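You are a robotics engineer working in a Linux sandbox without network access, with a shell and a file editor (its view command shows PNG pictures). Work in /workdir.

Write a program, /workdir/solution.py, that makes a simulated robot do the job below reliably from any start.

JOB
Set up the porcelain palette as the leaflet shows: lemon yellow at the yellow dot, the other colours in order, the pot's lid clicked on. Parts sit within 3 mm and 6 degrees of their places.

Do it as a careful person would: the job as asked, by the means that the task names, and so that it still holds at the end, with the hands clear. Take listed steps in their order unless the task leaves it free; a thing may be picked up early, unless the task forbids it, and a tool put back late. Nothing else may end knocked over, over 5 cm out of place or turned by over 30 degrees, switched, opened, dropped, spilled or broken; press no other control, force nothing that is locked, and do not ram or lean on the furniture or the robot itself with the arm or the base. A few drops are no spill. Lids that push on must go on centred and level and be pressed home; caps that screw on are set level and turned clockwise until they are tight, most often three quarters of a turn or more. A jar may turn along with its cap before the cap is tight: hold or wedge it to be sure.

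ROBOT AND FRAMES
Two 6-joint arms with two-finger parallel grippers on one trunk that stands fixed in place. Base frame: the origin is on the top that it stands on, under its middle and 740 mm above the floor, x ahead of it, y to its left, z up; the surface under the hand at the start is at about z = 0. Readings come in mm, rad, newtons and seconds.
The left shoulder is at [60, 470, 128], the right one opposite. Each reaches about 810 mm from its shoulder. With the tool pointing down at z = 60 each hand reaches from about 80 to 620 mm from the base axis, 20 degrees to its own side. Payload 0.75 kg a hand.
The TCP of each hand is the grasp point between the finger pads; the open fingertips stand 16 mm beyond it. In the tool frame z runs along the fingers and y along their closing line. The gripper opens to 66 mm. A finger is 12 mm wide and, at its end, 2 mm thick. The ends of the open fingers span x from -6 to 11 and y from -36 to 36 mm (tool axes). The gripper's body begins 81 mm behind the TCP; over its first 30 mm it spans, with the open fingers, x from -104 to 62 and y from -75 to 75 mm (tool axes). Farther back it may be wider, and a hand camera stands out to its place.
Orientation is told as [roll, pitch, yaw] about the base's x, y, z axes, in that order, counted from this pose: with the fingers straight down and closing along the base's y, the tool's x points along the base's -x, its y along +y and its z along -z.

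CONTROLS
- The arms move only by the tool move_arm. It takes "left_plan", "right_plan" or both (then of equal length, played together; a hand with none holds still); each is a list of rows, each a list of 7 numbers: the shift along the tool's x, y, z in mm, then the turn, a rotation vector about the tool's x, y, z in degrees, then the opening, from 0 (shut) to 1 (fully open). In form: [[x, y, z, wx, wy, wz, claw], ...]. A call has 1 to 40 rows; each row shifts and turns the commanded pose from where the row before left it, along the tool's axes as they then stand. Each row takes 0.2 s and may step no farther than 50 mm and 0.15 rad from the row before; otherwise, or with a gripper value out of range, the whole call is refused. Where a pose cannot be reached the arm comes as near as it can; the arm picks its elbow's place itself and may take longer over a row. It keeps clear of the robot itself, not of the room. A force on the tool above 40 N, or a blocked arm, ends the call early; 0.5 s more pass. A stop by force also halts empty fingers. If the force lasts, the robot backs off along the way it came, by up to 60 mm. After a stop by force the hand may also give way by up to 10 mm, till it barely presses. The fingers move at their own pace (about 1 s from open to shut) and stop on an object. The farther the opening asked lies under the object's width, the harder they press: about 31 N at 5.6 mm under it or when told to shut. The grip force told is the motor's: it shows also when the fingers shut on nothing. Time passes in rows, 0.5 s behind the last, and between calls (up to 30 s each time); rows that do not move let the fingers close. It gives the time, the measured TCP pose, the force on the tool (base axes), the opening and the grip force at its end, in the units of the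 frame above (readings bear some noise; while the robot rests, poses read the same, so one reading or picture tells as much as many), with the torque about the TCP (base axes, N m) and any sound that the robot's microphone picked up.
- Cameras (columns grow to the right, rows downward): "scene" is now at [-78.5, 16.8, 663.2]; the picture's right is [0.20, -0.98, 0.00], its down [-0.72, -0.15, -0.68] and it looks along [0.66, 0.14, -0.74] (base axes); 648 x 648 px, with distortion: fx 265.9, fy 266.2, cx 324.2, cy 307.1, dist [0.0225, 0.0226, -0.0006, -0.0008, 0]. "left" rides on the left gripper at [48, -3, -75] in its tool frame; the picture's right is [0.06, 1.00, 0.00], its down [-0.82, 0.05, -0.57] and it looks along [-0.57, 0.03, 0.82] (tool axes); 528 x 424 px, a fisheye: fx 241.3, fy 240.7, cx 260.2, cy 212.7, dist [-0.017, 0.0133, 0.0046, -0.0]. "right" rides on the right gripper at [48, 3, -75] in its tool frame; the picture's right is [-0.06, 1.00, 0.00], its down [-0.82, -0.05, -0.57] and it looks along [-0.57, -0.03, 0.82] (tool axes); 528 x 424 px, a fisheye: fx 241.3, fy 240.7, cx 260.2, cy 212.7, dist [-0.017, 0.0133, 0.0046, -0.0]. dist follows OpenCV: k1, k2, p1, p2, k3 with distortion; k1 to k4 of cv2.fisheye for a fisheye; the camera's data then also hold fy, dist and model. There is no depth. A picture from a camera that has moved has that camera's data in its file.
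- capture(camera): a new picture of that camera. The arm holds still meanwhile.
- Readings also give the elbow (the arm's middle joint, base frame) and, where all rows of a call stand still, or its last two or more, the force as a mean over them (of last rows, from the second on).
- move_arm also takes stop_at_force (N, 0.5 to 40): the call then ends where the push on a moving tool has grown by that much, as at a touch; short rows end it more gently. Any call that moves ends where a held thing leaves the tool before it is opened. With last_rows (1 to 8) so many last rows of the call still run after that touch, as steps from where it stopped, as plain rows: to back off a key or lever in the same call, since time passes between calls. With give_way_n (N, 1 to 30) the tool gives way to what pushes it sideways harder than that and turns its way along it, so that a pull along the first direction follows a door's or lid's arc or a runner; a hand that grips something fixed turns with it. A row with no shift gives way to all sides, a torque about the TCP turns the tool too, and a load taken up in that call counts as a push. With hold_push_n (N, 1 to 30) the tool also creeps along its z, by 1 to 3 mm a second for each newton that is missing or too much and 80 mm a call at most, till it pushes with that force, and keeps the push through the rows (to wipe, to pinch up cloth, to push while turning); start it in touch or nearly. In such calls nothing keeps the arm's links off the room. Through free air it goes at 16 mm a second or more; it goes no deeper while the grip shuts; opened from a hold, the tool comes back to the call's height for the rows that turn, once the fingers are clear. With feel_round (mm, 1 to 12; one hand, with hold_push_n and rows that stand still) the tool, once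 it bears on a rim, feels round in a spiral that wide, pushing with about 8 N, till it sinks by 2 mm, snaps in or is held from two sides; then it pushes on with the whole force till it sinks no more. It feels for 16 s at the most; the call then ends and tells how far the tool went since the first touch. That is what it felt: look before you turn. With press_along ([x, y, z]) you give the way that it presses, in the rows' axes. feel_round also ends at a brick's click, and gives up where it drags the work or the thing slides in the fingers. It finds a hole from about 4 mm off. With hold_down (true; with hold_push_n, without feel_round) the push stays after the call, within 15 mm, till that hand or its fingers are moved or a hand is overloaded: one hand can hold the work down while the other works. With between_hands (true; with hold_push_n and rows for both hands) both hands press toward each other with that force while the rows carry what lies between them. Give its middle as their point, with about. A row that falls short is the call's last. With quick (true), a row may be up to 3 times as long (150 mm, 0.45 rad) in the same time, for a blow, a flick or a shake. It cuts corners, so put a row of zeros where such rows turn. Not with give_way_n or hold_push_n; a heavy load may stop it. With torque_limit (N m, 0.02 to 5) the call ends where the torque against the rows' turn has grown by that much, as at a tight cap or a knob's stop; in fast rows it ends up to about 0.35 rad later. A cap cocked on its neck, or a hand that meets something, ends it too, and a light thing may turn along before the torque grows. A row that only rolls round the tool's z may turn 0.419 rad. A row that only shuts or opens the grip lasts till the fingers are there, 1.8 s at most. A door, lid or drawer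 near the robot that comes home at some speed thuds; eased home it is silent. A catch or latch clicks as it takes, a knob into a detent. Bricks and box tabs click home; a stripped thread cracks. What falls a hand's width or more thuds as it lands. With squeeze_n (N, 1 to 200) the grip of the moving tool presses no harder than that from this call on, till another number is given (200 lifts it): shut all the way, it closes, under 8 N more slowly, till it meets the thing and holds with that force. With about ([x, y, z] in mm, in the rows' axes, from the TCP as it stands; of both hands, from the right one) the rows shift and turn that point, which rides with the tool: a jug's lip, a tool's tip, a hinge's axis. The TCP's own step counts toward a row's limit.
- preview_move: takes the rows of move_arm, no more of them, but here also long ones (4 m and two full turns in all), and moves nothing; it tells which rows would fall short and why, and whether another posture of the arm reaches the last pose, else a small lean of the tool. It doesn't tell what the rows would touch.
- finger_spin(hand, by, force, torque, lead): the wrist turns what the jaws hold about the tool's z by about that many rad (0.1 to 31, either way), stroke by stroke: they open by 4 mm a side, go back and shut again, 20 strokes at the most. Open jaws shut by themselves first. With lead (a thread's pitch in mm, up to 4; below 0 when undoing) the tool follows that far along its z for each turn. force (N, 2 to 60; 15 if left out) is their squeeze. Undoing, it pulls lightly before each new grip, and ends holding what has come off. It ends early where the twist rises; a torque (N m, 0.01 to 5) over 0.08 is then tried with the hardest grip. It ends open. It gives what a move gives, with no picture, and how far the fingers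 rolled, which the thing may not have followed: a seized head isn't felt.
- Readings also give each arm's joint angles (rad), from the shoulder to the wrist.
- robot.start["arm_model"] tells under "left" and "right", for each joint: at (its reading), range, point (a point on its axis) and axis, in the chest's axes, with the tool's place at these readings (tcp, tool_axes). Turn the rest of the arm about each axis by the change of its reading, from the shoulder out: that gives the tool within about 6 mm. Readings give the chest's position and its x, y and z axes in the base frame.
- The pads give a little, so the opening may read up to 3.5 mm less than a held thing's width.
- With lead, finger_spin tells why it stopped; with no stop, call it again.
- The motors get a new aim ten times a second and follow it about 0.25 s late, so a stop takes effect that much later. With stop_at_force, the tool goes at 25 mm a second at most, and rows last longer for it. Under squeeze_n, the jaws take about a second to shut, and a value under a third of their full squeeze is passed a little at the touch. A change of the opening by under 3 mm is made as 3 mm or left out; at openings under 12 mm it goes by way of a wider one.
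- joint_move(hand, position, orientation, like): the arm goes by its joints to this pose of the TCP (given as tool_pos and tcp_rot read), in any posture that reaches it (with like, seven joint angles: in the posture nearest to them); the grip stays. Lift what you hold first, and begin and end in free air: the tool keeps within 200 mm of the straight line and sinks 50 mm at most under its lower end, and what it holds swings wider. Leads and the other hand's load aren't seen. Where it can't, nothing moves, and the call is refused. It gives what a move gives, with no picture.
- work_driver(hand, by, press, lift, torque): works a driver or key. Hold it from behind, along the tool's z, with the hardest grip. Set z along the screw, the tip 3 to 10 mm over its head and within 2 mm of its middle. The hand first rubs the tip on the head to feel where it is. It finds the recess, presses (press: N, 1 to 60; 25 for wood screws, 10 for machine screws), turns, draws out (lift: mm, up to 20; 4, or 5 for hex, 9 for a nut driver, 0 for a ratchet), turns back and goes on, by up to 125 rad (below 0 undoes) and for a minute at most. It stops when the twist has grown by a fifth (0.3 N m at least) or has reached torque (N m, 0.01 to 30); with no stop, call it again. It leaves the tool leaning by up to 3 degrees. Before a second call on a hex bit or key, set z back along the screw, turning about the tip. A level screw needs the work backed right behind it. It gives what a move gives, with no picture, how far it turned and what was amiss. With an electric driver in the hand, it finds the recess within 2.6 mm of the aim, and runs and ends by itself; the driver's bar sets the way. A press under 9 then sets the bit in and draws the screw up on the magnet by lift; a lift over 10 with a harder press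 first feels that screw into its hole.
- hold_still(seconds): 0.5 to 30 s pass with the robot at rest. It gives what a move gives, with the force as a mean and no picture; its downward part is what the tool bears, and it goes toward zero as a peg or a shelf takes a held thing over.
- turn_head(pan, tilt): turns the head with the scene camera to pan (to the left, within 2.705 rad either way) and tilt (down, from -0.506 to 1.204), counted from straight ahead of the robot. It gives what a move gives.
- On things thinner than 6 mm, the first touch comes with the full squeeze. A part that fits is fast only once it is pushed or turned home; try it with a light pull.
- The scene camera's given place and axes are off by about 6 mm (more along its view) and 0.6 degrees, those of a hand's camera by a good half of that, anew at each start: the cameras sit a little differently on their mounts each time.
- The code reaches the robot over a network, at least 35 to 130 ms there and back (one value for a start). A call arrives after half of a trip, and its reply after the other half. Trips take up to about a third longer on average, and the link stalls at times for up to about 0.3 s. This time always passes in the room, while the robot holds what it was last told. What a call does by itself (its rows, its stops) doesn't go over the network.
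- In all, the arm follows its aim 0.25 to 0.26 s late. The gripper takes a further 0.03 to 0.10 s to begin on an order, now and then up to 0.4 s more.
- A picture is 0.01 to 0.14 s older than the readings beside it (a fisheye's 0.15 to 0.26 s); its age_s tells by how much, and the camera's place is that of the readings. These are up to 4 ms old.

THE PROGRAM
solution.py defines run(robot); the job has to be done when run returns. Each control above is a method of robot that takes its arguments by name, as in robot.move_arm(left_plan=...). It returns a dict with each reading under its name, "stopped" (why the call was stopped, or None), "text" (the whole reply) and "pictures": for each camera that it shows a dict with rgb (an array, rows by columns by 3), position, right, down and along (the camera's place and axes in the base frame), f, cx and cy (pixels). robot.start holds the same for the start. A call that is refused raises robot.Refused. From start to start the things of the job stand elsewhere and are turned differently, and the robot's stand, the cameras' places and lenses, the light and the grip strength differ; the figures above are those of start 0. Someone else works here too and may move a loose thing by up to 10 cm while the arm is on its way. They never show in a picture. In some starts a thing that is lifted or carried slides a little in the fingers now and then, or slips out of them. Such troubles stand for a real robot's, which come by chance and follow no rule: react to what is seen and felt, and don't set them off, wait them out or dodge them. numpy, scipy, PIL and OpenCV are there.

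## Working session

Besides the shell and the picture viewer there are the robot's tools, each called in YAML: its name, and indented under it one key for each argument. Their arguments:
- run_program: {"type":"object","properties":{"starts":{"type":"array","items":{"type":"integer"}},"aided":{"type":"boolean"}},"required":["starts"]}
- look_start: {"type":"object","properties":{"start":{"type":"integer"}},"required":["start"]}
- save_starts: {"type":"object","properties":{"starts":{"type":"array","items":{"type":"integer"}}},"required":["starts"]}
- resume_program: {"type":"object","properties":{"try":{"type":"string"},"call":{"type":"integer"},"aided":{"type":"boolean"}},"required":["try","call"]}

Start 0 reads:
time_s: 0.0
left_tool_pos: [348.7, 51.4, 231.3]
left_tcp_rot: [0.014, 0.009, -0.005]
left_wrist_force: [0.7, -1.1, 0.9]
left_ft_torque: [0.0, 0.03, -0.03]
left_grip_width: 66.0
left_grip_force: 0.1
left_joint angles: [0.967, 0.651, 0.0, 0.579, 0.0, 1.93, 0.96]
left_elbow: [190.0, 280.9, 331.0]
right_tool_pos: [297.8, -189.7, 260.1]
right_tcp_rot: [-0.011, 0.009, 0.004]
right_wrist_force: [0.0, 0.6, -0.1]
right_ft_torque: [-0.03, -0.01, 0.01]
right_grip_width: 66.0
right_grip_force: 0.0
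right_joint angles: [0.867, 0.044, 0.0, 1.412, 0.0, 1.7, 0.862]
right_elbow: [107.0, -415.1, 425.1]
chest position: [-0.1, 0.2, 128.0]
chest axes: [[1.0, 0.0, 0.0], [0.0, 1.0, 0.0], [0.0, 0.0, 1.0]]
head pan, tilt: [0.202, 0.829]
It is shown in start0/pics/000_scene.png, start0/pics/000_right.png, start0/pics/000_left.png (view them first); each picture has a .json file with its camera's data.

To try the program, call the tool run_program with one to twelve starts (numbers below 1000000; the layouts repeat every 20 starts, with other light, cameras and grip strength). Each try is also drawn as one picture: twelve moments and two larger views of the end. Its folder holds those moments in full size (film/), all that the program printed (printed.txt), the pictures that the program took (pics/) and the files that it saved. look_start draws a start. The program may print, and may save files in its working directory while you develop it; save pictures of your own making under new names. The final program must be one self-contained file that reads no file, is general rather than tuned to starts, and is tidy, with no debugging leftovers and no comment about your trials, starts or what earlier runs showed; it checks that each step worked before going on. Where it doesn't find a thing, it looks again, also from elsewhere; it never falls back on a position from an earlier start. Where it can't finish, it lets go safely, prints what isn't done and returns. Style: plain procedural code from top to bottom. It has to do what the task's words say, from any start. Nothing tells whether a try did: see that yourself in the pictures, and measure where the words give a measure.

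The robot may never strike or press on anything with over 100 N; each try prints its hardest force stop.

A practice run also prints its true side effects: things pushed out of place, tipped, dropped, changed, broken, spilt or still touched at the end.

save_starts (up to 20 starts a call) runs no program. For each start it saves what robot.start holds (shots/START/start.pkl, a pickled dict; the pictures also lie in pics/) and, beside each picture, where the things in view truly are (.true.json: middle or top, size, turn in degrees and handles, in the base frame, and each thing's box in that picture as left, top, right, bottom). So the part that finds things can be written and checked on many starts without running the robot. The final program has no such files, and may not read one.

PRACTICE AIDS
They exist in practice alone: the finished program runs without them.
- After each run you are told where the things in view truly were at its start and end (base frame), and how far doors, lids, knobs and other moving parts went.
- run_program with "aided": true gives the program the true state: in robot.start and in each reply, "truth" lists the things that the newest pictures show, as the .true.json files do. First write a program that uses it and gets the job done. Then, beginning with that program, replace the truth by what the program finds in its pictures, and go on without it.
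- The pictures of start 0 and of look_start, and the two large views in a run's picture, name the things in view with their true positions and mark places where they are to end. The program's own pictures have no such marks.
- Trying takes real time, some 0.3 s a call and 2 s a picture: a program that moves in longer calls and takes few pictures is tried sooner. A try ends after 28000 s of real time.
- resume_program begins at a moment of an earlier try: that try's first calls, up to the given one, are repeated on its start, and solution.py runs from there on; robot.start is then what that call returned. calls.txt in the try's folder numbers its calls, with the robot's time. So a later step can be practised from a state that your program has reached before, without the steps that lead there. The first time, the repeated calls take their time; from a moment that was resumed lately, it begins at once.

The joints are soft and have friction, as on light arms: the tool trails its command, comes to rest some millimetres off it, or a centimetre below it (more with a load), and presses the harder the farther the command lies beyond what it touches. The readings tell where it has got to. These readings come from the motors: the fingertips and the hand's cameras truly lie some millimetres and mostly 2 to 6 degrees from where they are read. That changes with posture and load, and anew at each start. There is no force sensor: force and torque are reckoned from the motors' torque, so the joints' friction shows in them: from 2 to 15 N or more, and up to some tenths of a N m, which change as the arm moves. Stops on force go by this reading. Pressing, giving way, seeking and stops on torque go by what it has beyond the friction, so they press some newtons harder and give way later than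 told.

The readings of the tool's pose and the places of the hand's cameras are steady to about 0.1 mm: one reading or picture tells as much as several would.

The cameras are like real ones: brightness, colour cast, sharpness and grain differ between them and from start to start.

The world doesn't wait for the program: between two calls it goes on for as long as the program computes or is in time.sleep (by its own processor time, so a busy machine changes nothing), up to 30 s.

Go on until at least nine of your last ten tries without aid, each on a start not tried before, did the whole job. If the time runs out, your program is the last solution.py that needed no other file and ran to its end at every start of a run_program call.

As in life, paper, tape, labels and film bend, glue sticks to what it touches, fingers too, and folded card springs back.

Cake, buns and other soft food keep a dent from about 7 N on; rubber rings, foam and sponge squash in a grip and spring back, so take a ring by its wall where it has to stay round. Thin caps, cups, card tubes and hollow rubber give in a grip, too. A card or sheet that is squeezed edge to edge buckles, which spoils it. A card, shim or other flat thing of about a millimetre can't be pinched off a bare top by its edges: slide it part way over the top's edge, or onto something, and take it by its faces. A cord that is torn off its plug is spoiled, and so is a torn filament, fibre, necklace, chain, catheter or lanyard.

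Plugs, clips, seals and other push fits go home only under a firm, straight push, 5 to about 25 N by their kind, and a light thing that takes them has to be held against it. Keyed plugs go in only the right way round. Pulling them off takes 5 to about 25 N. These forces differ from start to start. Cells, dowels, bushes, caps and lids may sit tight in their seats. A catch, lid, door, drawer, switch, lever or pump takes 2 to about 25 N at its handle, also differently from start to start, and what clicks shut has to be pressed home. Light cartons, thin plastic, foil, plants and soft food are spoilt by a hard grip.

```bash
cd /workdir; ls -laR . | head -50; cat start0/pics/*.json; nproc; free -g; python3 -c "import cv2, scipy, numpy; print(cv2.__version__, scipy.__version__, numpy.__version__)"
```

```text
.:
total 16
drwxr-xr-x  4 agent agent 4096 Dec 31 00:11 .
drwxr-xr-x 22 root  root  4096 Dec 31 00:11 ..
drwxr-xr-x  2 agent agent 4096 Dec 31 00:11 pics
drwxr-xr-x  3 agent agent 4096 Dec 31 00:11 start0

./pics:
total 8
drwxr-xr-x 2 agent agent 4096 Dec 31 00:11 .
drwxr-xr-x 4 agent agent 4096 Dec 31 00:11 ..

./start0:
total 12
drwxr-xr-x 3 agent agent 4096 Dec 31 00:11 .
drwxr-xr-x 4 agent agent 4096 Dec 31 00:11 ..
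drwxr-xr-x 2 agent agent 4096 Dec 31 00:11 pics

./start0/pics:
total 1232
drwxr-xr-x 2 agent agent   4096 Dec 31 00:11 .
drwxr-xr-x 3 agent agent   4096 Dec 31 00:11 ..
-rw-r--r-- 1 agent agent    266 Jan  1  1970 000_left.json
-rw-r--r-- 1 agent agent 385971 Jan  1  1970 000_left.png
-rw-r--r-- 1 agent agent    270 Jan  1  1970 000_right.json
-rw-r--r-- 1 agent agent 331293 Jan  1  1970 000_right.png
-rw-r--r-- 1 agent agent    273 Jan  1  1970 000_scene.json
-rw-r--r-- 1 agent agent 518454 Jan  1  1970 000_scene.png
{"position": [300.7, 47.4, 306.6], "right": [-0.0554, 0.9983, 0.0161], "down": [0.8223, 0.0365, 0.5678], "along": [0.5662, 0.0447, -0.823], "f": 241.3, "cx": 260.2, "cy": 212.7, "fy": 240.7, "dist": [-0.017, 0.0133, 0.0046, -0.0], "model": "fisheye", "age_s": 0.212}{"position": [250.5, -186.3, 335.3], "right": [0.0549, 0.9984, -0.0107], "down": [0.8221, -0.0391, 0.5681], "along": [0.5667, -0.0399, -0.823], "f": 241.3, "cx": 260.2, "cy": 212.7, "fy": 240.7, "dist": [-0.017, 0.0133, 0.0046, -0.0], "model": "fisheye", "age_s": 0.189}{"position": [-78.5, 16.8, 663.2], "right": [0.2011, -0.9796, 0.0], "down": [-0.7222, -0.1482, -0.6756], "along": [0.6618, 0.1358, -0.7372], "f": 265.9, "cx": 324.2, "cy": 307.1, "fy": 266.2, "dist": [0.0225, 0.0226, -0.0006, -0.0008, 0], "model": "radial", "age_s": 0.022}2
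               total        used        free      shared  buff/cache   available
Mem:               3           0           3           0           0           3
Swap:              0           0           0
4.12.0 1.16.1 2.3.5
```

View /workdir/start0/pics/000_scene.png

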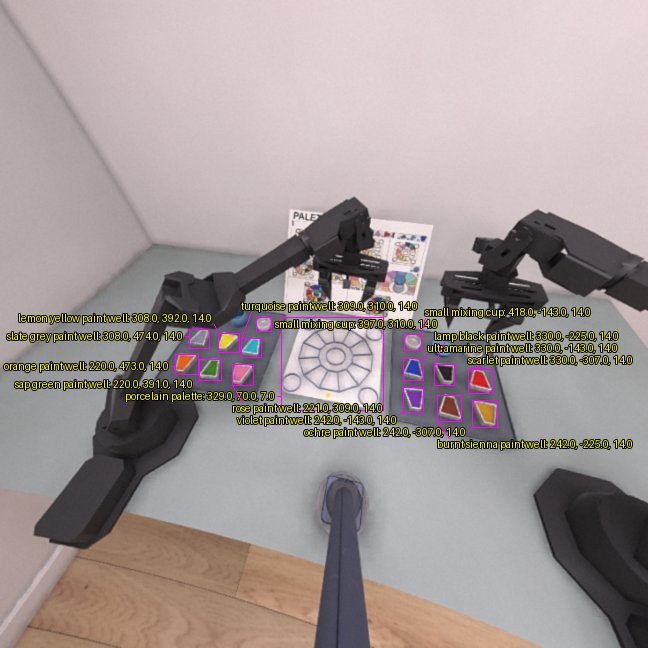

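View /workdir/start0/pics/000_right.png

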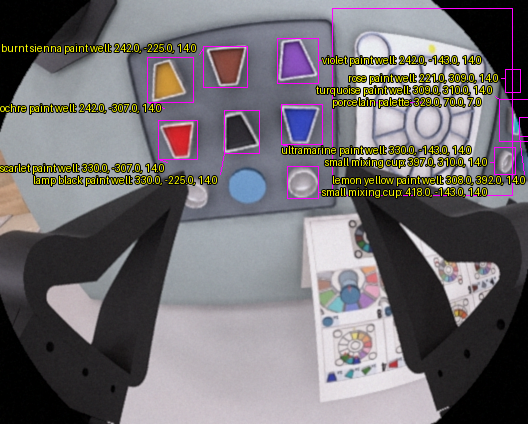

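View /workdir/start0/pics/000_left.png

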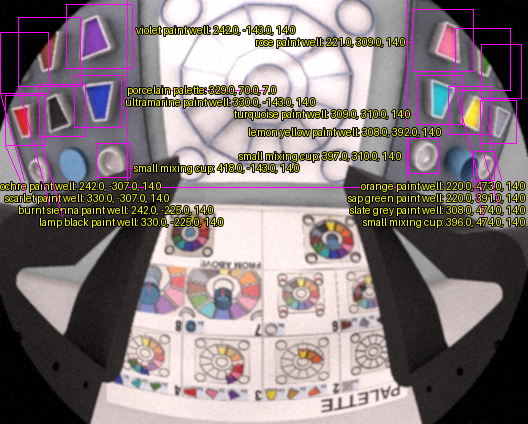

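save_starts:
  starts: [0,1,2,3,4,5,6,7,8,9,10,11,12,13,14,15,16,17,18,19]

```text
shots/0: start.pkl, pics/000_scene.true.json, pics/000_right.true.json, pics/000_left.true.json
shots/1: start.pkl, pics/000_scene.true.json, pics/000_right.true.json, pics/000_left.true.json
shots/2: start.pkl, pics/000_scene.true.json, pics/000_right.true.json, pics/000_left.true.json
shots/3: start.pkl, pics/000_scene.true.json, pics/000_right.true.json, pics/000_left.true.json
shots/4: start.pkl, pics/000_scene.true.json, pics/000_right.true.json, pics/000_left.true.json
shots/5: start.pkl, pics/000_scene.true.json, pics/000_right.true.json, pics/000_left.true.json
shots/6: start.pkl, pics/000_scene.true.json, pics/000_right.true.json, pics/000_left.true.json
shots/7: start.pkl, pics/000_scene.true.json, pics/000_right.true.json, pics/000_left.true.json
shots/8: start.pkl, pics/000_scene.true.json, pics/000_right.true.json, pics/000_left.true.json
shots/9: start.pkl, pics/000_scene.true.json, pics/000_right.true.json, pics/000_left.true.json
shots/10: start.pkl, pics/000_scene.true.json, pics/000_right.true.json, pics/000_left.true.json
shots/11: start.pkl, pics/000_scene.true.json, pics/000_right.true.json, pics/000_left.true.json
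shots/12: start.pkl, pics/000_scene.true.json, pics/000_right.true.json, pics/000_left.true.json
shots/13: start.pkl, pics/000_scene.true.json, pics/000_right.true.json, pics/000_left.true.json
shots/14: start.pkl, pics/000_scene.true.json, pics/000_right.true.json, pics/000_left.true.json
shots/15: start.pkl, pics/000_scene.true.json, pics/000_right.true.json, pics/000_left.true.json
shots/16: start.pkl, pics/000_scene.true.json, pics/000_right.true.json, pics/000_left.true.json
shots/17: start.pkl, pics/000_scene.true.json, pics/000_right.true.json, pics/000_left.true.json
shots/18: start.pkl, pics/000_scene.true.json, pics/000_right.true.json, pics/000_left.true.json
shots/19: start.pkl, pics/000_scene.true.json, pics/000_right.true.json, pics/000_left.true.json
```

look_start:
  start: 1

```text
time_s: 0.0
left_tool_pos: [396.6, 469.7, 266.8]
left_tcp_rot: [0.002, 0.012, -0.002]
left_wrist_force: [-0.1, -0.3, -0.5]
left_ft_torque: [-0.02, 0.06, 0.03]
left_grip_width: 66.0
left_grip_force: 0.1
left_joint angles: [0.002, -0.061, 0.0, 1.513, -0.002, 1.703, -0.002]
left_elbow: [101.0, 470.1, 430.8]
right_tool_pos: [365.4, -390.1, 271.9]
right_tcp_rot: [-0.005, 0.014, 0.002]
right_wrist_force: [0.2, -0.3, -0.1]
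right_ft_torque: [-0.03, 0.03, -0.03]
right_grip_width: 66.0
right_grip_force: 0.0
right_joint angles: [0.257, -0.126, 0.0, 1.569, -0.002, 1.714, 0.255]
right_elbow: [81.0, -464.8, 432.9]
chest position: [0.1, -0.0, 128.0]
chest axes: [[1.0, 0.0, 0.0], [0.0, 1.0, 0.0], [0.0, 0.0, 1.0]]
head pan, tilt: [-0.206, 0.873]
pictures: runs/002_start1/pics/000_scene.png, runs/002_start1/pics/000_right.png, runs/002_start1/pics/000_left.png
```

```bash
cd /workdir; ls shots/0 shots/0/pics; cat shots/0/pics/000_scene.true.json; echo; python3 -c "
import pickle
d=pickle.load(open('shots/0/start.pkl','rb'))
for k,v in d.items():
    if k=='pictures':
        for c,p in v.items(): print(c,{a:(b.shape if a=='rgb' else b) for a,b in p.items()})
    else: print(k,':',v)
"
```

```text
shots/0:
pics
start.pkl

shots/0/pics:
000_left.json
000_left.png
000_left.true.json
000_right.json
000_right.png
000_right.true.json
000_scene.json
000_scene.png
000_scene.true.json
{"time_s": 0.0, "things": [{"name": "porcelain palette", "centre": [329.0, 70.0, 7.0], "size": [258.0, 258.0, 14.0], "yaw": -90.0, "tilt": 0, "foot_top_z": [0.0, 14.0], "box": [281, 317, 383, 410]}, {"name": "lemon yellow paint well", "centre": [308.0, 392.0, 14.0], "size": [49.0, 50.0, 20.0], "yaw": -95.0, "tilt": 0, "foot_top_z": [4.0, 24.0], "box": [218, 333, 239, 352]}, {"name": "ochre paint well", "centre": [242.0, -307.0, 14.0], "size": [49.0, 50.0, 20.0], "yaw": -90.0, "tilt": 0, "foot_top_z": [4.0, 24.0], "box": [472, 400, 497, 427]}, {"name": "orange paint well", "centre": [220.0, 473.0, 14.0], "size": [49.0, 50.0, 20.0], "yaw": -85.0, "tilt": 0, "foot_top_z": [4.0, 24.0], "box": [175, 354, 198, 374]}, {"name": "scarlet paint well", "centre": [330.0, -307.0, 14.0], "size": [49.0, 50.0, 20.0], "yaw": 85.0, "tilt": 0, "foot_top_z":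 [4.0, 24.0], "box": [468, 369, 492, 393]}, {"name": "rose paint well", "centre": [221.0, 309.0, 14.0], "size": [49.0, 50.0, 20.0], "yaw": -90.0, "tilt": 0, "foot_top_z": [4.0, 24.0], "box": [232, 364, 253, 385]}, {"name": "violet paint well", "centre": [242.0, -143.0, 14.0], "size": [49.0, 50.0, 20.0], "yaw": -85.0, "tilt": 0, "foot_top_z": [4.0, 24.0], "box": [403, 387, 423, 412]}, {"name": "ultramarine paint well", "centre": [330.0, -143.0, 14.0], "size": [49.0, 50.0, 20.0], "yaw": 85.0, "tilt": 0, "foot_top_z": [4.0, 24.0], "box": [403, 358, 423, 380]}, {"name": "turquoise paint well", "centre": [309.0, 310.0, 14.0], "size": [49.0, 50.0, 20.0], "yaw": 90.0, "tilt": 0, "foot_top_z": [4.0, 24.0], "box": [241, 338, 261, 357]}, {"name": "sap green paint well", "centre": [220.0, 391.0, 14.0], "size": [49.0, 50.0, 20.0], "yaw": 95.0, "tilt": 0, "foot_top_z": [4.0, 24.0], "box": [199, 359, 221, 380]}, {"name": "burnt sienna paint well", "centre": [242.0, -225.0, 14.0], "size": [49.0, 50.0, 20.0], "yaw": 85.0, "tilt": 0, "foot_top_z": [4.0, 24.0], "box": [437, 395, 461, 421]}, {"name": "slate grey paint well", "centre": [308.0, 474.0, 14.0], "size": [49.0, 50.0, 20.0], "yaw": 90.0, "tilt": 0, "foot_top_z": [4.0, 24.0], "box": [189, 329, 209, 348]}, {"name": "lamp black paint well", "centre": [330.0, -225.0, 14.0], "size": [49.0, 50.0, 20.0], "yaw": -85.0, "tilt": 0, "foot_top_z": [4.0, 24.0], "box": [434, 364, 454, 385]}, {"name": "small mixing cup", "centre": [396.0, 474.0, 14.0], "size": [44.0, 44.0, 20.0], "yaw": -90.0, "tilt": 0, "foot_top_z": [4.0, 24.0]}, {"name": "small mixing cup", "centre": [397.0, 310.0, 14.0], "size": [44.0, 44.0, 20.0], "yaw": -90.0, "tilt": 0, "foot_top_z": [4.0, 24.0], "box": [256, 317, 271, 331]}, {"name": "small mixing cup", "centre": [418.0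, -143.0, 14.0], "size": [44.0, 44.0, 20.0], "yaw": -90.0, "tilt": 0, "foot_top_z": [4.0, 24.0], "box": [404, 334, 421, 350]}]}
stopped : None
text : time_s: 0.0
left_tool_pos: [348.7, 51.4, 231.3]
left_tcp_rot: [0.014, 0.009, -0.005]
left_wrist_force: [0.7, -1.1, 0.9]
left_ft_torque: [0.0, 0.03, -0.03]
left_grip_width: 66.0
left_grip_force: 0.1
left_joint angles: [0.967, 0.651, 0.0, 0.579, 0.0, 1.93, 0.96]
left_elbow: [190.0, 280.9, 331.0]
right_tool_pos: [297.8, -189.7, 260.1]
right_tcp_rot: [-0.011, 0.009, 0.004]
right_wrist_force: [0.0, 0.6, -0.1]
right_ft_torque: [-0.03, -0.01, 0.01]
right_grip_width: 66.0
right_grip_force: 0.0
right_joint angles: [0.867, 0.044, 0.0, 1.412, 0.0, 1.7, 0.862]
right_elbow: [107.0, -415.1, 425.1]
chest position: [-0.1, 0.2, 128.0]
chest axes: [[1.0, 0.0, 0.0], [0.0, 1.0, 0.0], [0.0, 0.0, 1.0]]
head pan, tilt: [0.202, 0.829]
time_s : 0.0
left_tool_pos : [348.7, 51.4, 231.3]
left_tcp_rot : [0.014, 0.009, -0.005]
left_wrist_force : [0.7, -1.1, 0.9]
left_ft_torque : [0.0, 0.03, -0.03]
left_grip_width : 66.0
left_grip_force : 0.1
left_joint angles : [0.967, 0.651, 0.0, 0.579, 0.0, 1.93, 0.96]
left_elbow : [190.0, 280.9, 331.0]
right_tool_pos : [297.8, -189.7, 260.1]
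right_tcp_rot : [-0.011, 0.009, 0.004]
right_wrist_force : [0.0, 0.6, -0.1]
right_ft_torque : [-0.03, -0.01, 0.01]
right_grip_width : 66.0
right_grip_force : 0.0
right_joint angles : [0.867, 0.044, 0.0, 1.412, 0.0, 1.7, 0.862]
right_elbow : [107.0, -415.1, 425.1]
chest position : [-0.1, 0.2, 128.0]
chest axes : [[1.0, 0.0, 0.0], [0.0, 1.0, 0.0], [0.0, 0.0, 1.0]]
head pan, tilt : [0.202, 0.829]
scene {'position': array([-78.5,  16.8, 663.2]), 'right': array([ 0.2011, -0.9796,  0.    ]), 'down': array([-0.7222, -0.1482, -0.6756]), 'along': array([ 0.6618,  0.1358, -0.7372]), 'f': 265.9, 'cx': 324.2, 'cy': 307.1, 'fy': 266.2, 'dist': array([ 0.0225,  0.0226, -0.0006, -0.0008,  0.    ]), 'model': 'radial', 'age_s': 0.022, 'rgb': (648, 648, 3)}
right {'position': array([ 250.5, -186.3,  335.3]), 'right': array([ 0.0549,  0.9984, -0.0107]), 'down': array([ 0.8221, -0.0391,  0.5681]), 'along': array([ 0.5667, -0.0399, -0.823 ]), 'f': 241.3, 'cx': 260.2, 'cy': 212.7, 'fy': 240.7, 'dist': array([-0.017 ,  0.0133,  0.0046, -0.    ]), 'model': 'fisheye', 'age_s': 0.189, 'rgb': (424, 528, 3)}
left {'position': array([300.7,  47.4, 306.6]), 'right': array([-0.0554,  0.9983,  0.0161]), 'down': array([0.8223, 0.0365, 0.5678]), 'along': array([ 0.5662,  0.0447, -0.823 ]), 'f': 241.3, 'cx': 260.2, 'cy': 212.7, 'fy': 240.7, 'dist': array([-0.017 ,  0.0133,  0.0046, -0.    ]), 'model': 'fisheye', 'age_s': 0.212, 'rgb': (424, 528, 3)}
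arm_model : {'left': {'at': [0.96709, 0.65083, 0.0, 0.57875, 0.0, 1.92981, 0.9608], 'range': [[-3.05433, 3.05433], [-1.81514, 1.22173], [0.0, 0.0], [0.03491, 3.10669], [-3.05433, 3.05433], [-1.8326, 2.19911], [-3.05433, 3.05433]], 'point': [[60.0, 470.0, -48.0], [60.0, 470.0, 0.0], [60.0, 470.0, 0.0], [190.1, 281.4, 202.6], [297.1, 126.2, 269.5], [350.6, 48.6, 303.0], [349.5, 50.1, 198.3]], 'axis': [[0.0, 0.0, -1.0], [0.8233, 0.5677, 0.0], [0.0, 0.0, 0.0], [0.8233, 0.5677, 0.0], [-0.5349, 0.7758, -0.3346], [0.8233, 0.5677, 0.0001], [0.0101, -0.0147, 0.9998]], 'slides': [False, False, False, False, False, False, False], 'tcp': [348.6, 51.5, 103.3], 'tool_axes': [[-0.9999, 0.0055, 0.0093], [0.0056, 0.9999, 0.0146], [-0.0093, 0.0147, -0.9998]]}, 'right': {'at': [0.86708, 0.04294, 0.0, 1.41232, 0.00035, 1.70082, 0.86237], 'range': [[-3.05433, 3.05433], [-1.81514, 1.22173], [0.0, 0.0], [0.03491, 3.10669], [-3.05433, 3.05433], [-1.8326, 2.19911], [-3.05433, 3.05433]], 'point': [[60.0, -470.0, -48.0], [60.0, -470.0, 0.0], [60.0, -470.0, 0.0], [106.8, -414.8, 297.2], [235.4, -263.3, 320.3], [299.6, -187.6, 331.8], [298.6, -188.7, 227.1]], 'axis': [[0.0, 0.0, 1.0], [-0.7625, 0.647, 0.0], [0.0, 0.0, 0.0], [-0.7625, 0.647, 0.0], [0.6427, 0.7574, 0.1153], [-0.7625, 0.647, 0.0004], [-0.0096, -0.0107, -0.9999]], 'slides': [False, False, False, False, False, False, False], 'tcp': [297.8, -189.7, 132.1], 'tool_axes': [[-1.0, -0.004, 0.0088], [-0.0041, 0.9999, -0.0107], [-0.0088, -0.0107, -0.9999]]}}
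```

View /workdir/runs/002_start1/pics/000_scene.png

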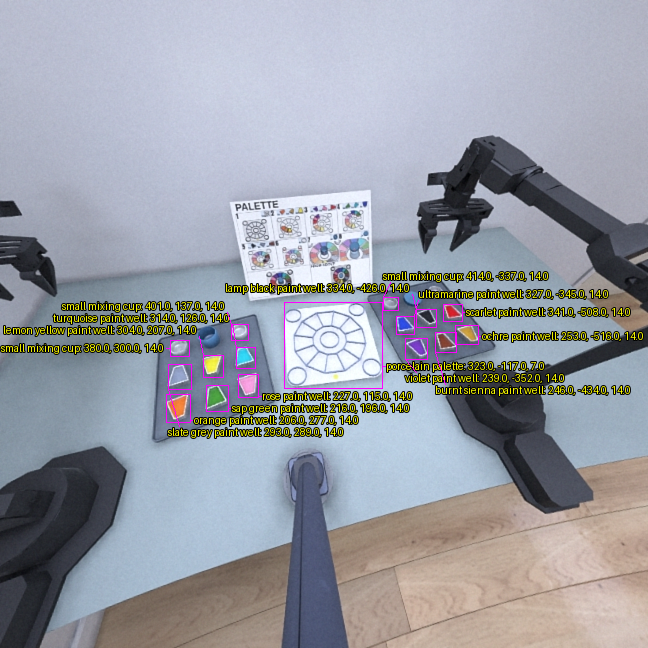

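```bash
cd /workdir; mkdir -p v; cat > sheet.py <<'E'
import cv2, numpy as np, pickle, json
ims=[]
for s in range(20):
    d=pickle.load(open(f'shots/{s}/start.pkl','rb'))
    im=d['pictures']['scene']['rgb'][170:490,90:570,::-1].copy()
    cv2.putText(im,str(s),(5,25),0,0.9,(0,0,255),2)
    ims.append(im)
for k in range(2):
    sub=ims[k*10:(k+1)*10]+[ims[0]*0]*2
    cv2.imwrite(f'v/sheet{k}.png',np.vstack([np.hstack(sub[i*3:i*3+3]) for i in range(4)]))
for s in range(20):
    T={}
    for c in ['scene','left','right']:
        for t in json.load(open(f'shots/{s}/pics/000_{c}.true.json'))['things']:
            T[(t['name'],tuple(t['centre']))]=t
    print(s,'; '.join(f"{n[0].replace(' paint well','').replace('small mixing ','').replace('porcelain ','')[:8]} {t['centre'][0]:.0f},{t['centre'][1]:.0f},{t['yaw']:.0f}" for n,t in T.items()))
E
python3 sheet.py
```

```text
0 palette 329,70,-90; lemon ye 308,392,-95; ochre 242,-307,-90; orange 220,473,-85; scarlet 330,-307,85; rose 221,309,-90; violet 242,-143,-85; ultramar 330,-143,85; turquois 309,310,90; sap gree 220,391,95; burnt si 242,-225,85; slate gr 308,474,90; lamp bla 330,-225,-85; cup 396,474,-90; cup 397,310,-90; cup 418,-143,-90
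1 palette 323,-117,-95; lemon ye 304,207,-88; ochre 253,-516,-85; orange 206,277,-78; scarlet 341,-508,90; rose 227,115,-83; violet 239,-352,-80; ultramar 327,-345,90; turquois 314,126,97; sap gree 216,196,102; burnt si 246,-434,90; slate gr 293,289,97; lamp bla 334,-426,-80; cup 380,300,-83; cup 401,137,-83; cup 414,-337,-85
2 palette 351,-7,-93; lemon ye 306,315,-105; ochre 242,-407,-90; orange 233,410,-95; scarlet 330,-407,85; rose 205,249,-100; violet 242,-243,-85; ultramar 330,-243,85; turquois 291,234,80; sap gree 219,330,85; burnt si 242,-325,85; slate gr 320,395,80; lamp bla 330,-325,-85; cup 406,380,-100; cup 378,219,-100; cup 418,-243,-90
3 palette 342,82,-85; lemon ye 318,390,-97; ochre 242,-307,-90; orange 233,475,-87; scarlet 330,-307,85; rose 228,311,-92; violet 242,-143,-85; ultramar 330,-143,85; turquois 316,308,88; sap gree 230,393,93; burnt si 242,-225,85; slate gr 321,472,88; lamp bla 330,-225,-85; cup 409,470,-92; cup 404,306,-92; cup 418,-143,-90
4 palette 331,-127,-90; lemon ye 314,187,-91; ochre 254,-515,-88; orange 220,263,-81; scarlet 342,-511,87; rose 232,99,-86; violet 248,-351,-83; ultramar 336,-348,87; turquois 320,106,94; sap gree 226,181,99; burnt si 251,-433,87; slate gr 308,269,94; lamp bla 339,-429,-83; cup 396,276,-86; cup 408,112,-86; cup 424,-344,-88
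5 palette 344,-28,-93; lemon ye 306,277,-92; ochre 246,-411,-89; orange 214,354,-82; scarlet 334,-410,86; rose 223,190,-87; violet 244,-247,-84; ultramar 332,-246,86; turquois 311,195,93; sap gree 219,272,98; burnt si 245,-329,86; slate gr 302,359,93; lamp bla 333,-328,-84; cup 389,364,-87; cup 399,200,-87; cup 420,-244,-89
6 palette 352,76,-85; lemon ye 308,378,-97; ochre 242,-305,-93; orange 224,464,-87; scarlet 329,-310,82; rose 217,300,-92; violet 251,-141,-88; ultramar 339,-147,82; turquois 305,296,88; sap gree 220,382,93; burnt si 246,-223,82; slate gr 312,460,88; lamp bla 334,-228,-88; cup 400,456,-92; cup 393,293,-92; cup 427,-152,-93
7 palette 351,80,-95; lemon ye 325,388,-100; ochre 241,-318,-90; orange 245,478,-90; scarlet 329,-317,85; rose 230,314,-95; violet 240,-154,-85; ultramar 328,-153,85; turquois 318,306,85; sap gree 238,396,90; burnt si 240,-236,85; slate gr 333,470,85; lamp bla 328,-235,-85; cup 421,461,-95; cup 405,298,-95; cup 416,-153,-90
8 palette 347,67,-89; lemon ye 313,379,-98; ochre 247,-318,-91; orange 228,465,-88; scarlet 335,-319,84; rose 221,301,-93; violet 249,-154,-86; ultramar 337,-155,84; turquois 309,297,87; sap gree 225,383,92; burnt si 248,-236,84; slate gr 316,461,87; lamp bla 336,-237,-86; cup 404,457,-93; cup 397,293,-93; cup 425,-156,-91
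9 palette 333,65,-91; lemon ye 326,383,-103; ochre 242,-307,-90; orange 250,476,-93; scarlet 330,-307,85; rose 228,314,-98; violet 242,-143,-85; ultramar 330,-143,85; turquois 315,302,82; sap gree 239,395,87; burnt si 242,-225,85; slate gr 338,464,82; lamp bla 330,-225,-85; cup 425,452,-98; cup 402,290,-98; cup 418,-143,-90
10 palette 329,92,-92; lemon ye 335,399,-97; ochre 241,-302,-88; orange 250,484,-87; scarlet 329,-300,87; rose 245,320,-92; violet 237,-138,-83; ultramar 325,-136,87; turquois 333,317,88; sap gree 247,402,93; burnt si 239,-220,87; slate gr 338,481,88; lamp bla 327,-218,-83; cup 426,478,-92; cup 421,314,-92; cup 413,-133,-88
11 palette 328,35,-96; lemon ye 313,337,-95; ochre 242,-357,-90; orange 226,419,-85; scarlet 330,-357,85; rose 225,255,-90; violet 242,-193,-85; ultramar 330,-193,85; turquois 313,255,90; sap gree 225,337,95; burnt si 242,-275,85; slate gr 314,419,90; lamp bla 330,-275,-85; cup 402,418,-90; cup 401,254,-90; cup 418,-193,-90
12 palette 338,-16,-93; lemon ye 329,305,-87; ochre 246,-411,-87; orange 230,374,-77; scarlet 334,-406,88; rose 252,212,-82; violet 237,-247,-82; ultramar 325,-242,88; turquois 340,223,98; sap gree 241,293,103; burnt si 241,-329,88; slate gr 317,386,98; lamp bla 329,-324,-82; cup 405,398,-82; cup 427,235,-82; cup 413,-237,-87
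13 palette 334,14,-92; lemon ye 313,326,-93; ochre 242,-357,-90; orange 221,404,-83; scarlet 330,-357,85; rose 228,240,-88; violet 242,-193,-85; ultramar 330,-193,85; turquois 316,244,92; sap gree 225,322,97; burnt si 242,-275,85; slate gr 309,408,92; lamp bla 330,-275,-85; cup 397,411,-88; cup 404,247,-88; cup 418,-193,-90
14 palette 330,74,-88; lemon ye 315,383,-101; ochre 242,-307,-90; orange 236,474,-91; scarlet 330,-307,85; rose 219,311,-96; violet 242,-143,-85; ultramar 330,-143,85; turquois 306,302,84; sap gree 228,393,89; burnt si 242,-225,85; slate gr 324,465,84; lamp bla 330,-225,-85; cup 411,455,-96; cup 394,292,-96; cup 418,-143,-90
15 palette 349,79,-85; lemon ye 315,393,-95; ochre 243,-301,-93; orange 227,475,-85; scarlet 331,-305,82; rose 228,311,-90; violet 251,-137,-88; ultramar 339,-141,82; turquois 316,311,90; sap gree 227,393,95; burnt si 247,-219,82; slate gr 315,475,90; lamp bla 335,-223,-88; cup 403,475,-90; cup 404,311,-90; cup 427,-146,-93
16 palette 300,88,-84; lemon ye 323,396,-92; ochre 241,-309,-92; orange 231,474,-82; scarlet 329,-312,83; rose 239,310,-87; violet 246,-146,-87; ultramar 334,-148,83; turquois 326,314,93; sap gree 235,392,98; burnt si 244,-228,83; slate gr 319,478,93; lamp bla 332,-230,-87; cup 407,482,-87; cup 414,318,-87; cup 422,-151,-92
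17 palette 306,-130,-85; lemon ye 306,196,-94; ochre 254,-515,-89; orange 217,277,-84; scarlet 342,-514,86; rose 219,113,-89; violet 251,-351,-84; ultramar 339,-350,86; turquois 307,115,91; sap gree 218,195,96; burnt si 252,-433,86; slate gr 305,278,91; lamp bla 340,-432,-84; cup 393,280,-89; cup 395,116,-89; cup 427,-348,-89
18 palette 333,71,-93; lemon ye 329,403,-97; ochre 248,-324,-84; orange 244,488,-87; scarlet 336,-315,91; rose 238,325,-92; violet 232,-161,-79; ultramar 320,-152,91; turquois 326,321,88; sap gree 241,407,93; burnt si 240,-242,91; slate gr 332,485,88; lamp bla 328,-234,-79; cup 420,482,-92; cup 414,318,-92; cup 407,-143,-84
19 palette 331,42,-91; lemon ye 322,342,-91; ochre 244,-359,-90; orange 228,417,-81; scarlet 332,-359,85; rose 240,254,-86; violet 244,-195,-85; ultramar 332,-195,85; turquois 328,260,94; sap gree 234,335,99; burnt si 244,-277,85; slate gr 316,424,94; lamp bla 332,-277,-85; cup 403,430,-86; cup 415,267,-86; cup 420,-195,-90
```

View /workdir/v/sheet0.png

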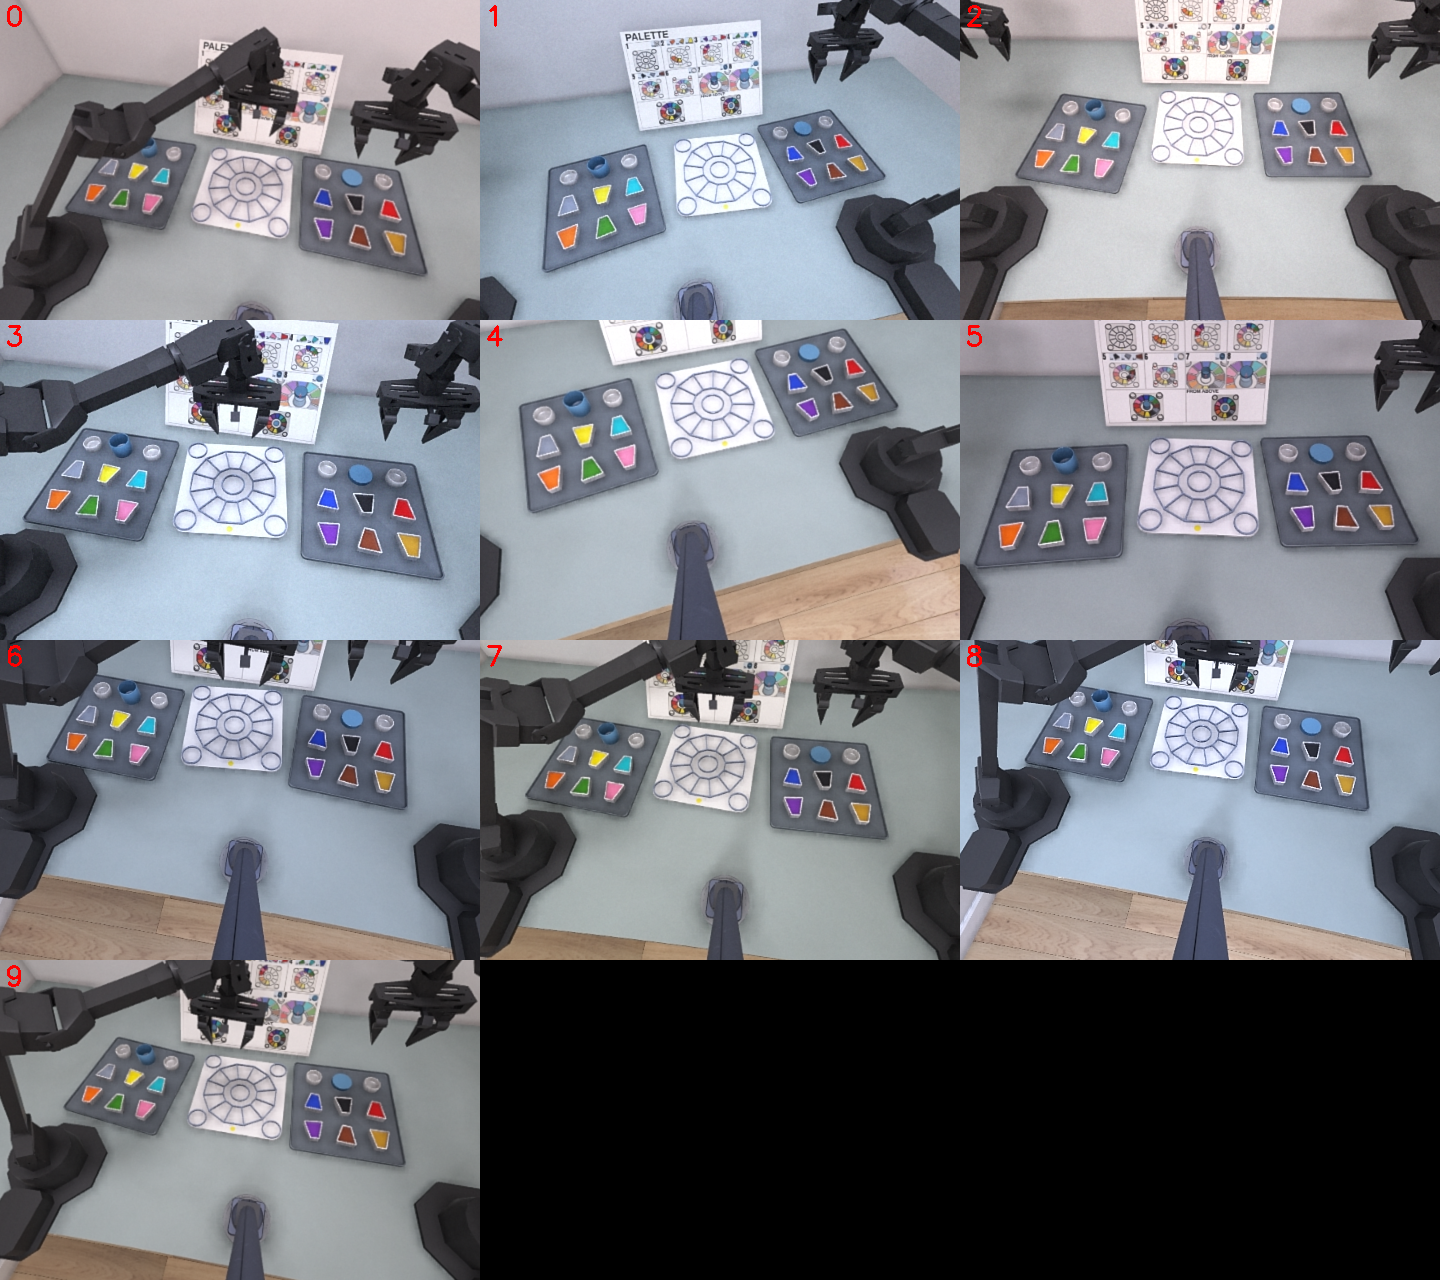

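View /workdir/v/sheet1.png

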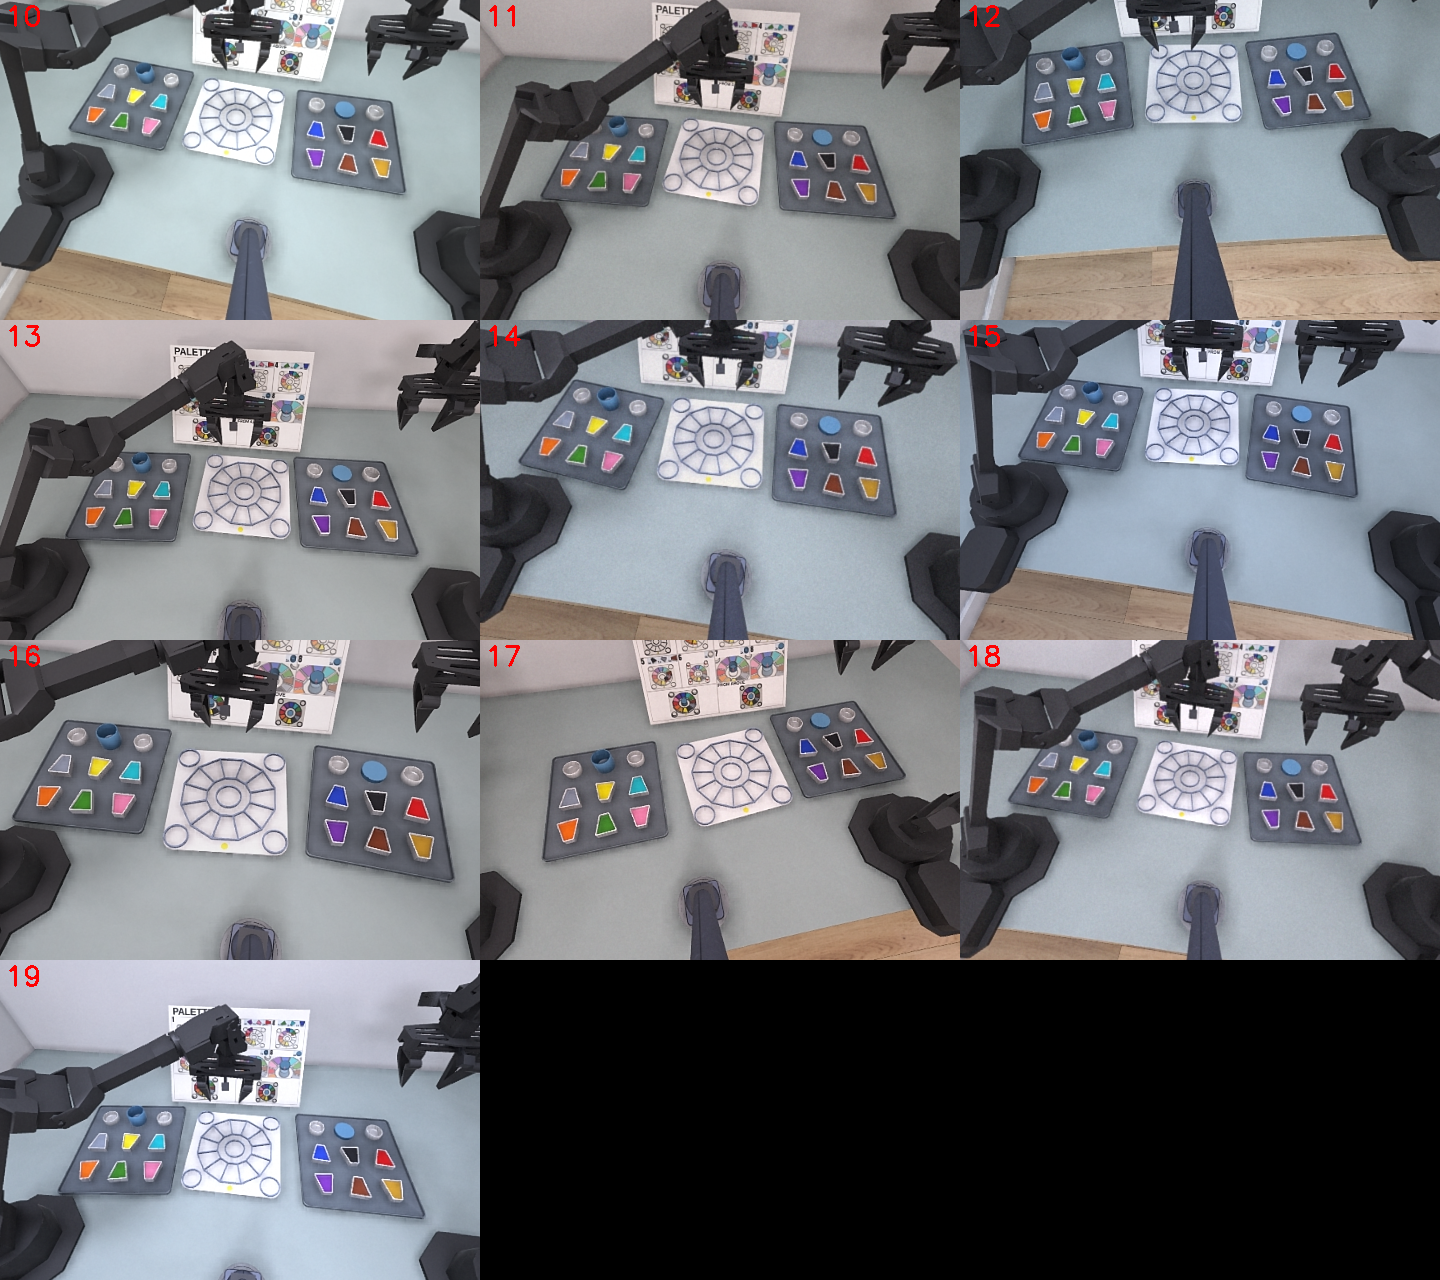

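```bash
cd /workdir; python3 -c "
import cv2,pickle,numpy as np
def g(s,c): return pickle.load(open(f'shots/{s}/start.pkl','rb'))['pictures'][c]['rgb'][:,:,::-1]
ims=[cv2.resize(cv2.rotate(g(s,'left'),cv2.ROTATE_180)[0:260,80:460],None,fx=2,fy=2,interpolation=cv2.INTER_CUBIC) for s in (3,6,10,16)]
cv2.imwrite('v/a.png',np.vstack([np.hstack(ims[:2]),np.hstack(ims[2:])]))
"
```

```text
(no output)
```

View /workdir/v/a.png

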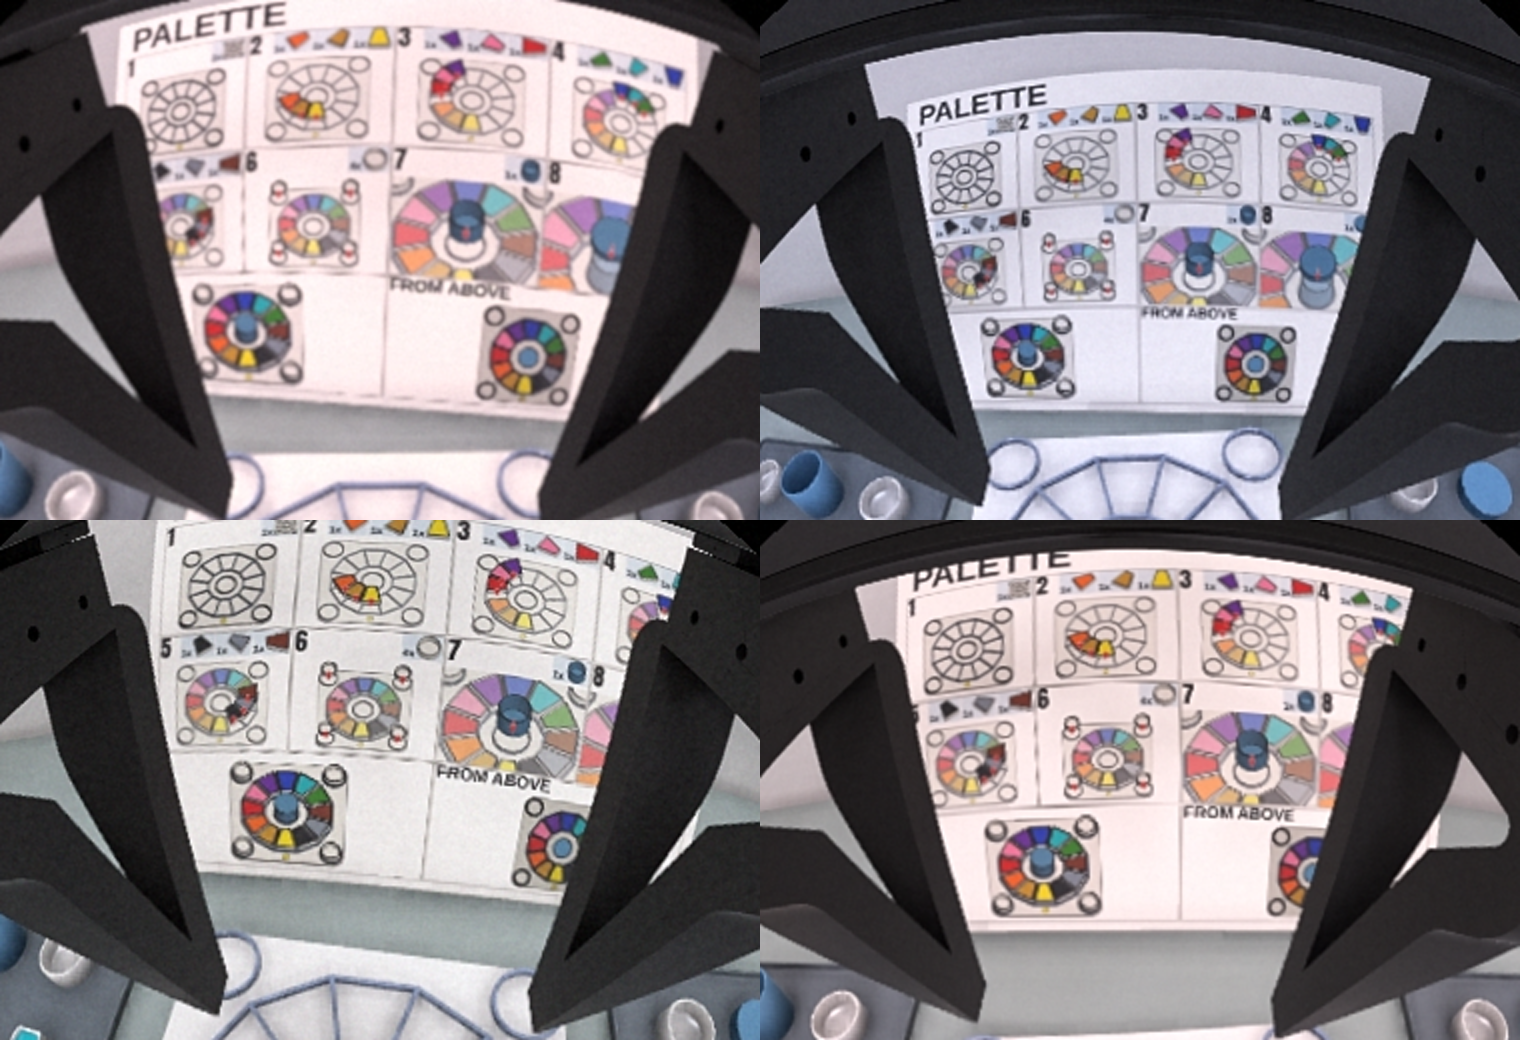

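```bash
cd /workdir; cat > solution.py <<'E'
import numpy as np, pickle, time
from scipy.spatial.transform import Rotation as Rot
R0=np.diag([-1.,1,-1])
def rot(rpy): return Rot.from_euler('xyz',rpy).as_matrix()@R0
def run(robot):
    st={'r':robot.start}
    cmd={h:(np.array(robot.start[h+'_tool_pos'],float),rot(robot.start[h+'_tcp_rot'])) for h in ('left','right')}
    log=[]
    def go(h,p,rpy,claw=1,extra=2,**k):
        p0,Ra=cmd[h]; Rb=rot(np.radians(rpy)); p=np.array(p,float)
        rv=Rot.from_matrix(Ra.T@Rb).as_rotvec()
        n=max(1,int(np.ceil(max(np.linalg.norm(p-p0)/35,np.linalg.norm(rv)/0.13))))
        rows=[];R=Ra
        for i in range(n):
            rows.append([*(R.T@(p-p0)/n),*np.degrees(rv/n),claw]); R=R@Rot.from_rotvec(rv/n).as_matrix()
        rows+=[[0]*6+[claw]]*extra
        r=robot.move_arm(**{h+'_plan':[[float(x) for x in q] for q in rows]},**k)
        cmd[h]=(p,Rb)
        print(h,'cmd',p,rpy,'->',r[h+'_tool_pos'],np.round(np.degrees(r[h+'_tcp_rot']),1),r[h+'_wrist_force'],r['stopped'],list(r['pictures']),r['time_s'])
        log.append(r); return r
    def cap(c):
        r=robot.capture(camera=c); log.append(r); return r
    r=go('left',[300,200,200],[0,0,0]); print(r['text']); print(r.keys())
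    go('left',[300,200,200],[0,0,0])
    go('left',[300,200,200],[0,0,0])
    r=cap('left'); print(r['text']); print(r.get('truth'))
    go('left',[350,0,150],[0,0,0]); cap('left')
    go('left',[370,0,80],[0,0,0]); cap('left')
    go('left',[330,0,45],[0,0,0]); cap('left')
    go('left',[330,0,100],[0,0,0])
    go('left',[306,315,100],[0,0,0]); cap('left')
    go('left',[306,315,50],[0,0,-90]); cap('left')
    go('left',[306,315,100],[0,0,-90])
    go('left',[392,300,90],[0,0,0]); cap('left')
    go('left',[378,219,50],[0,0,0]); cap('left')
    go('right',[418,-325,60],[0,0,0]); cap('right')
    go('right',[418,-325,200],[0,0,0])
    go('left',[378,219,200],[0,0,0])
    go('left',[400,0,200],[0,-30,0]); cap('left')
    pickle.dump(log,open('log.pkl','wb'))
E
```

```text
(no output)
```

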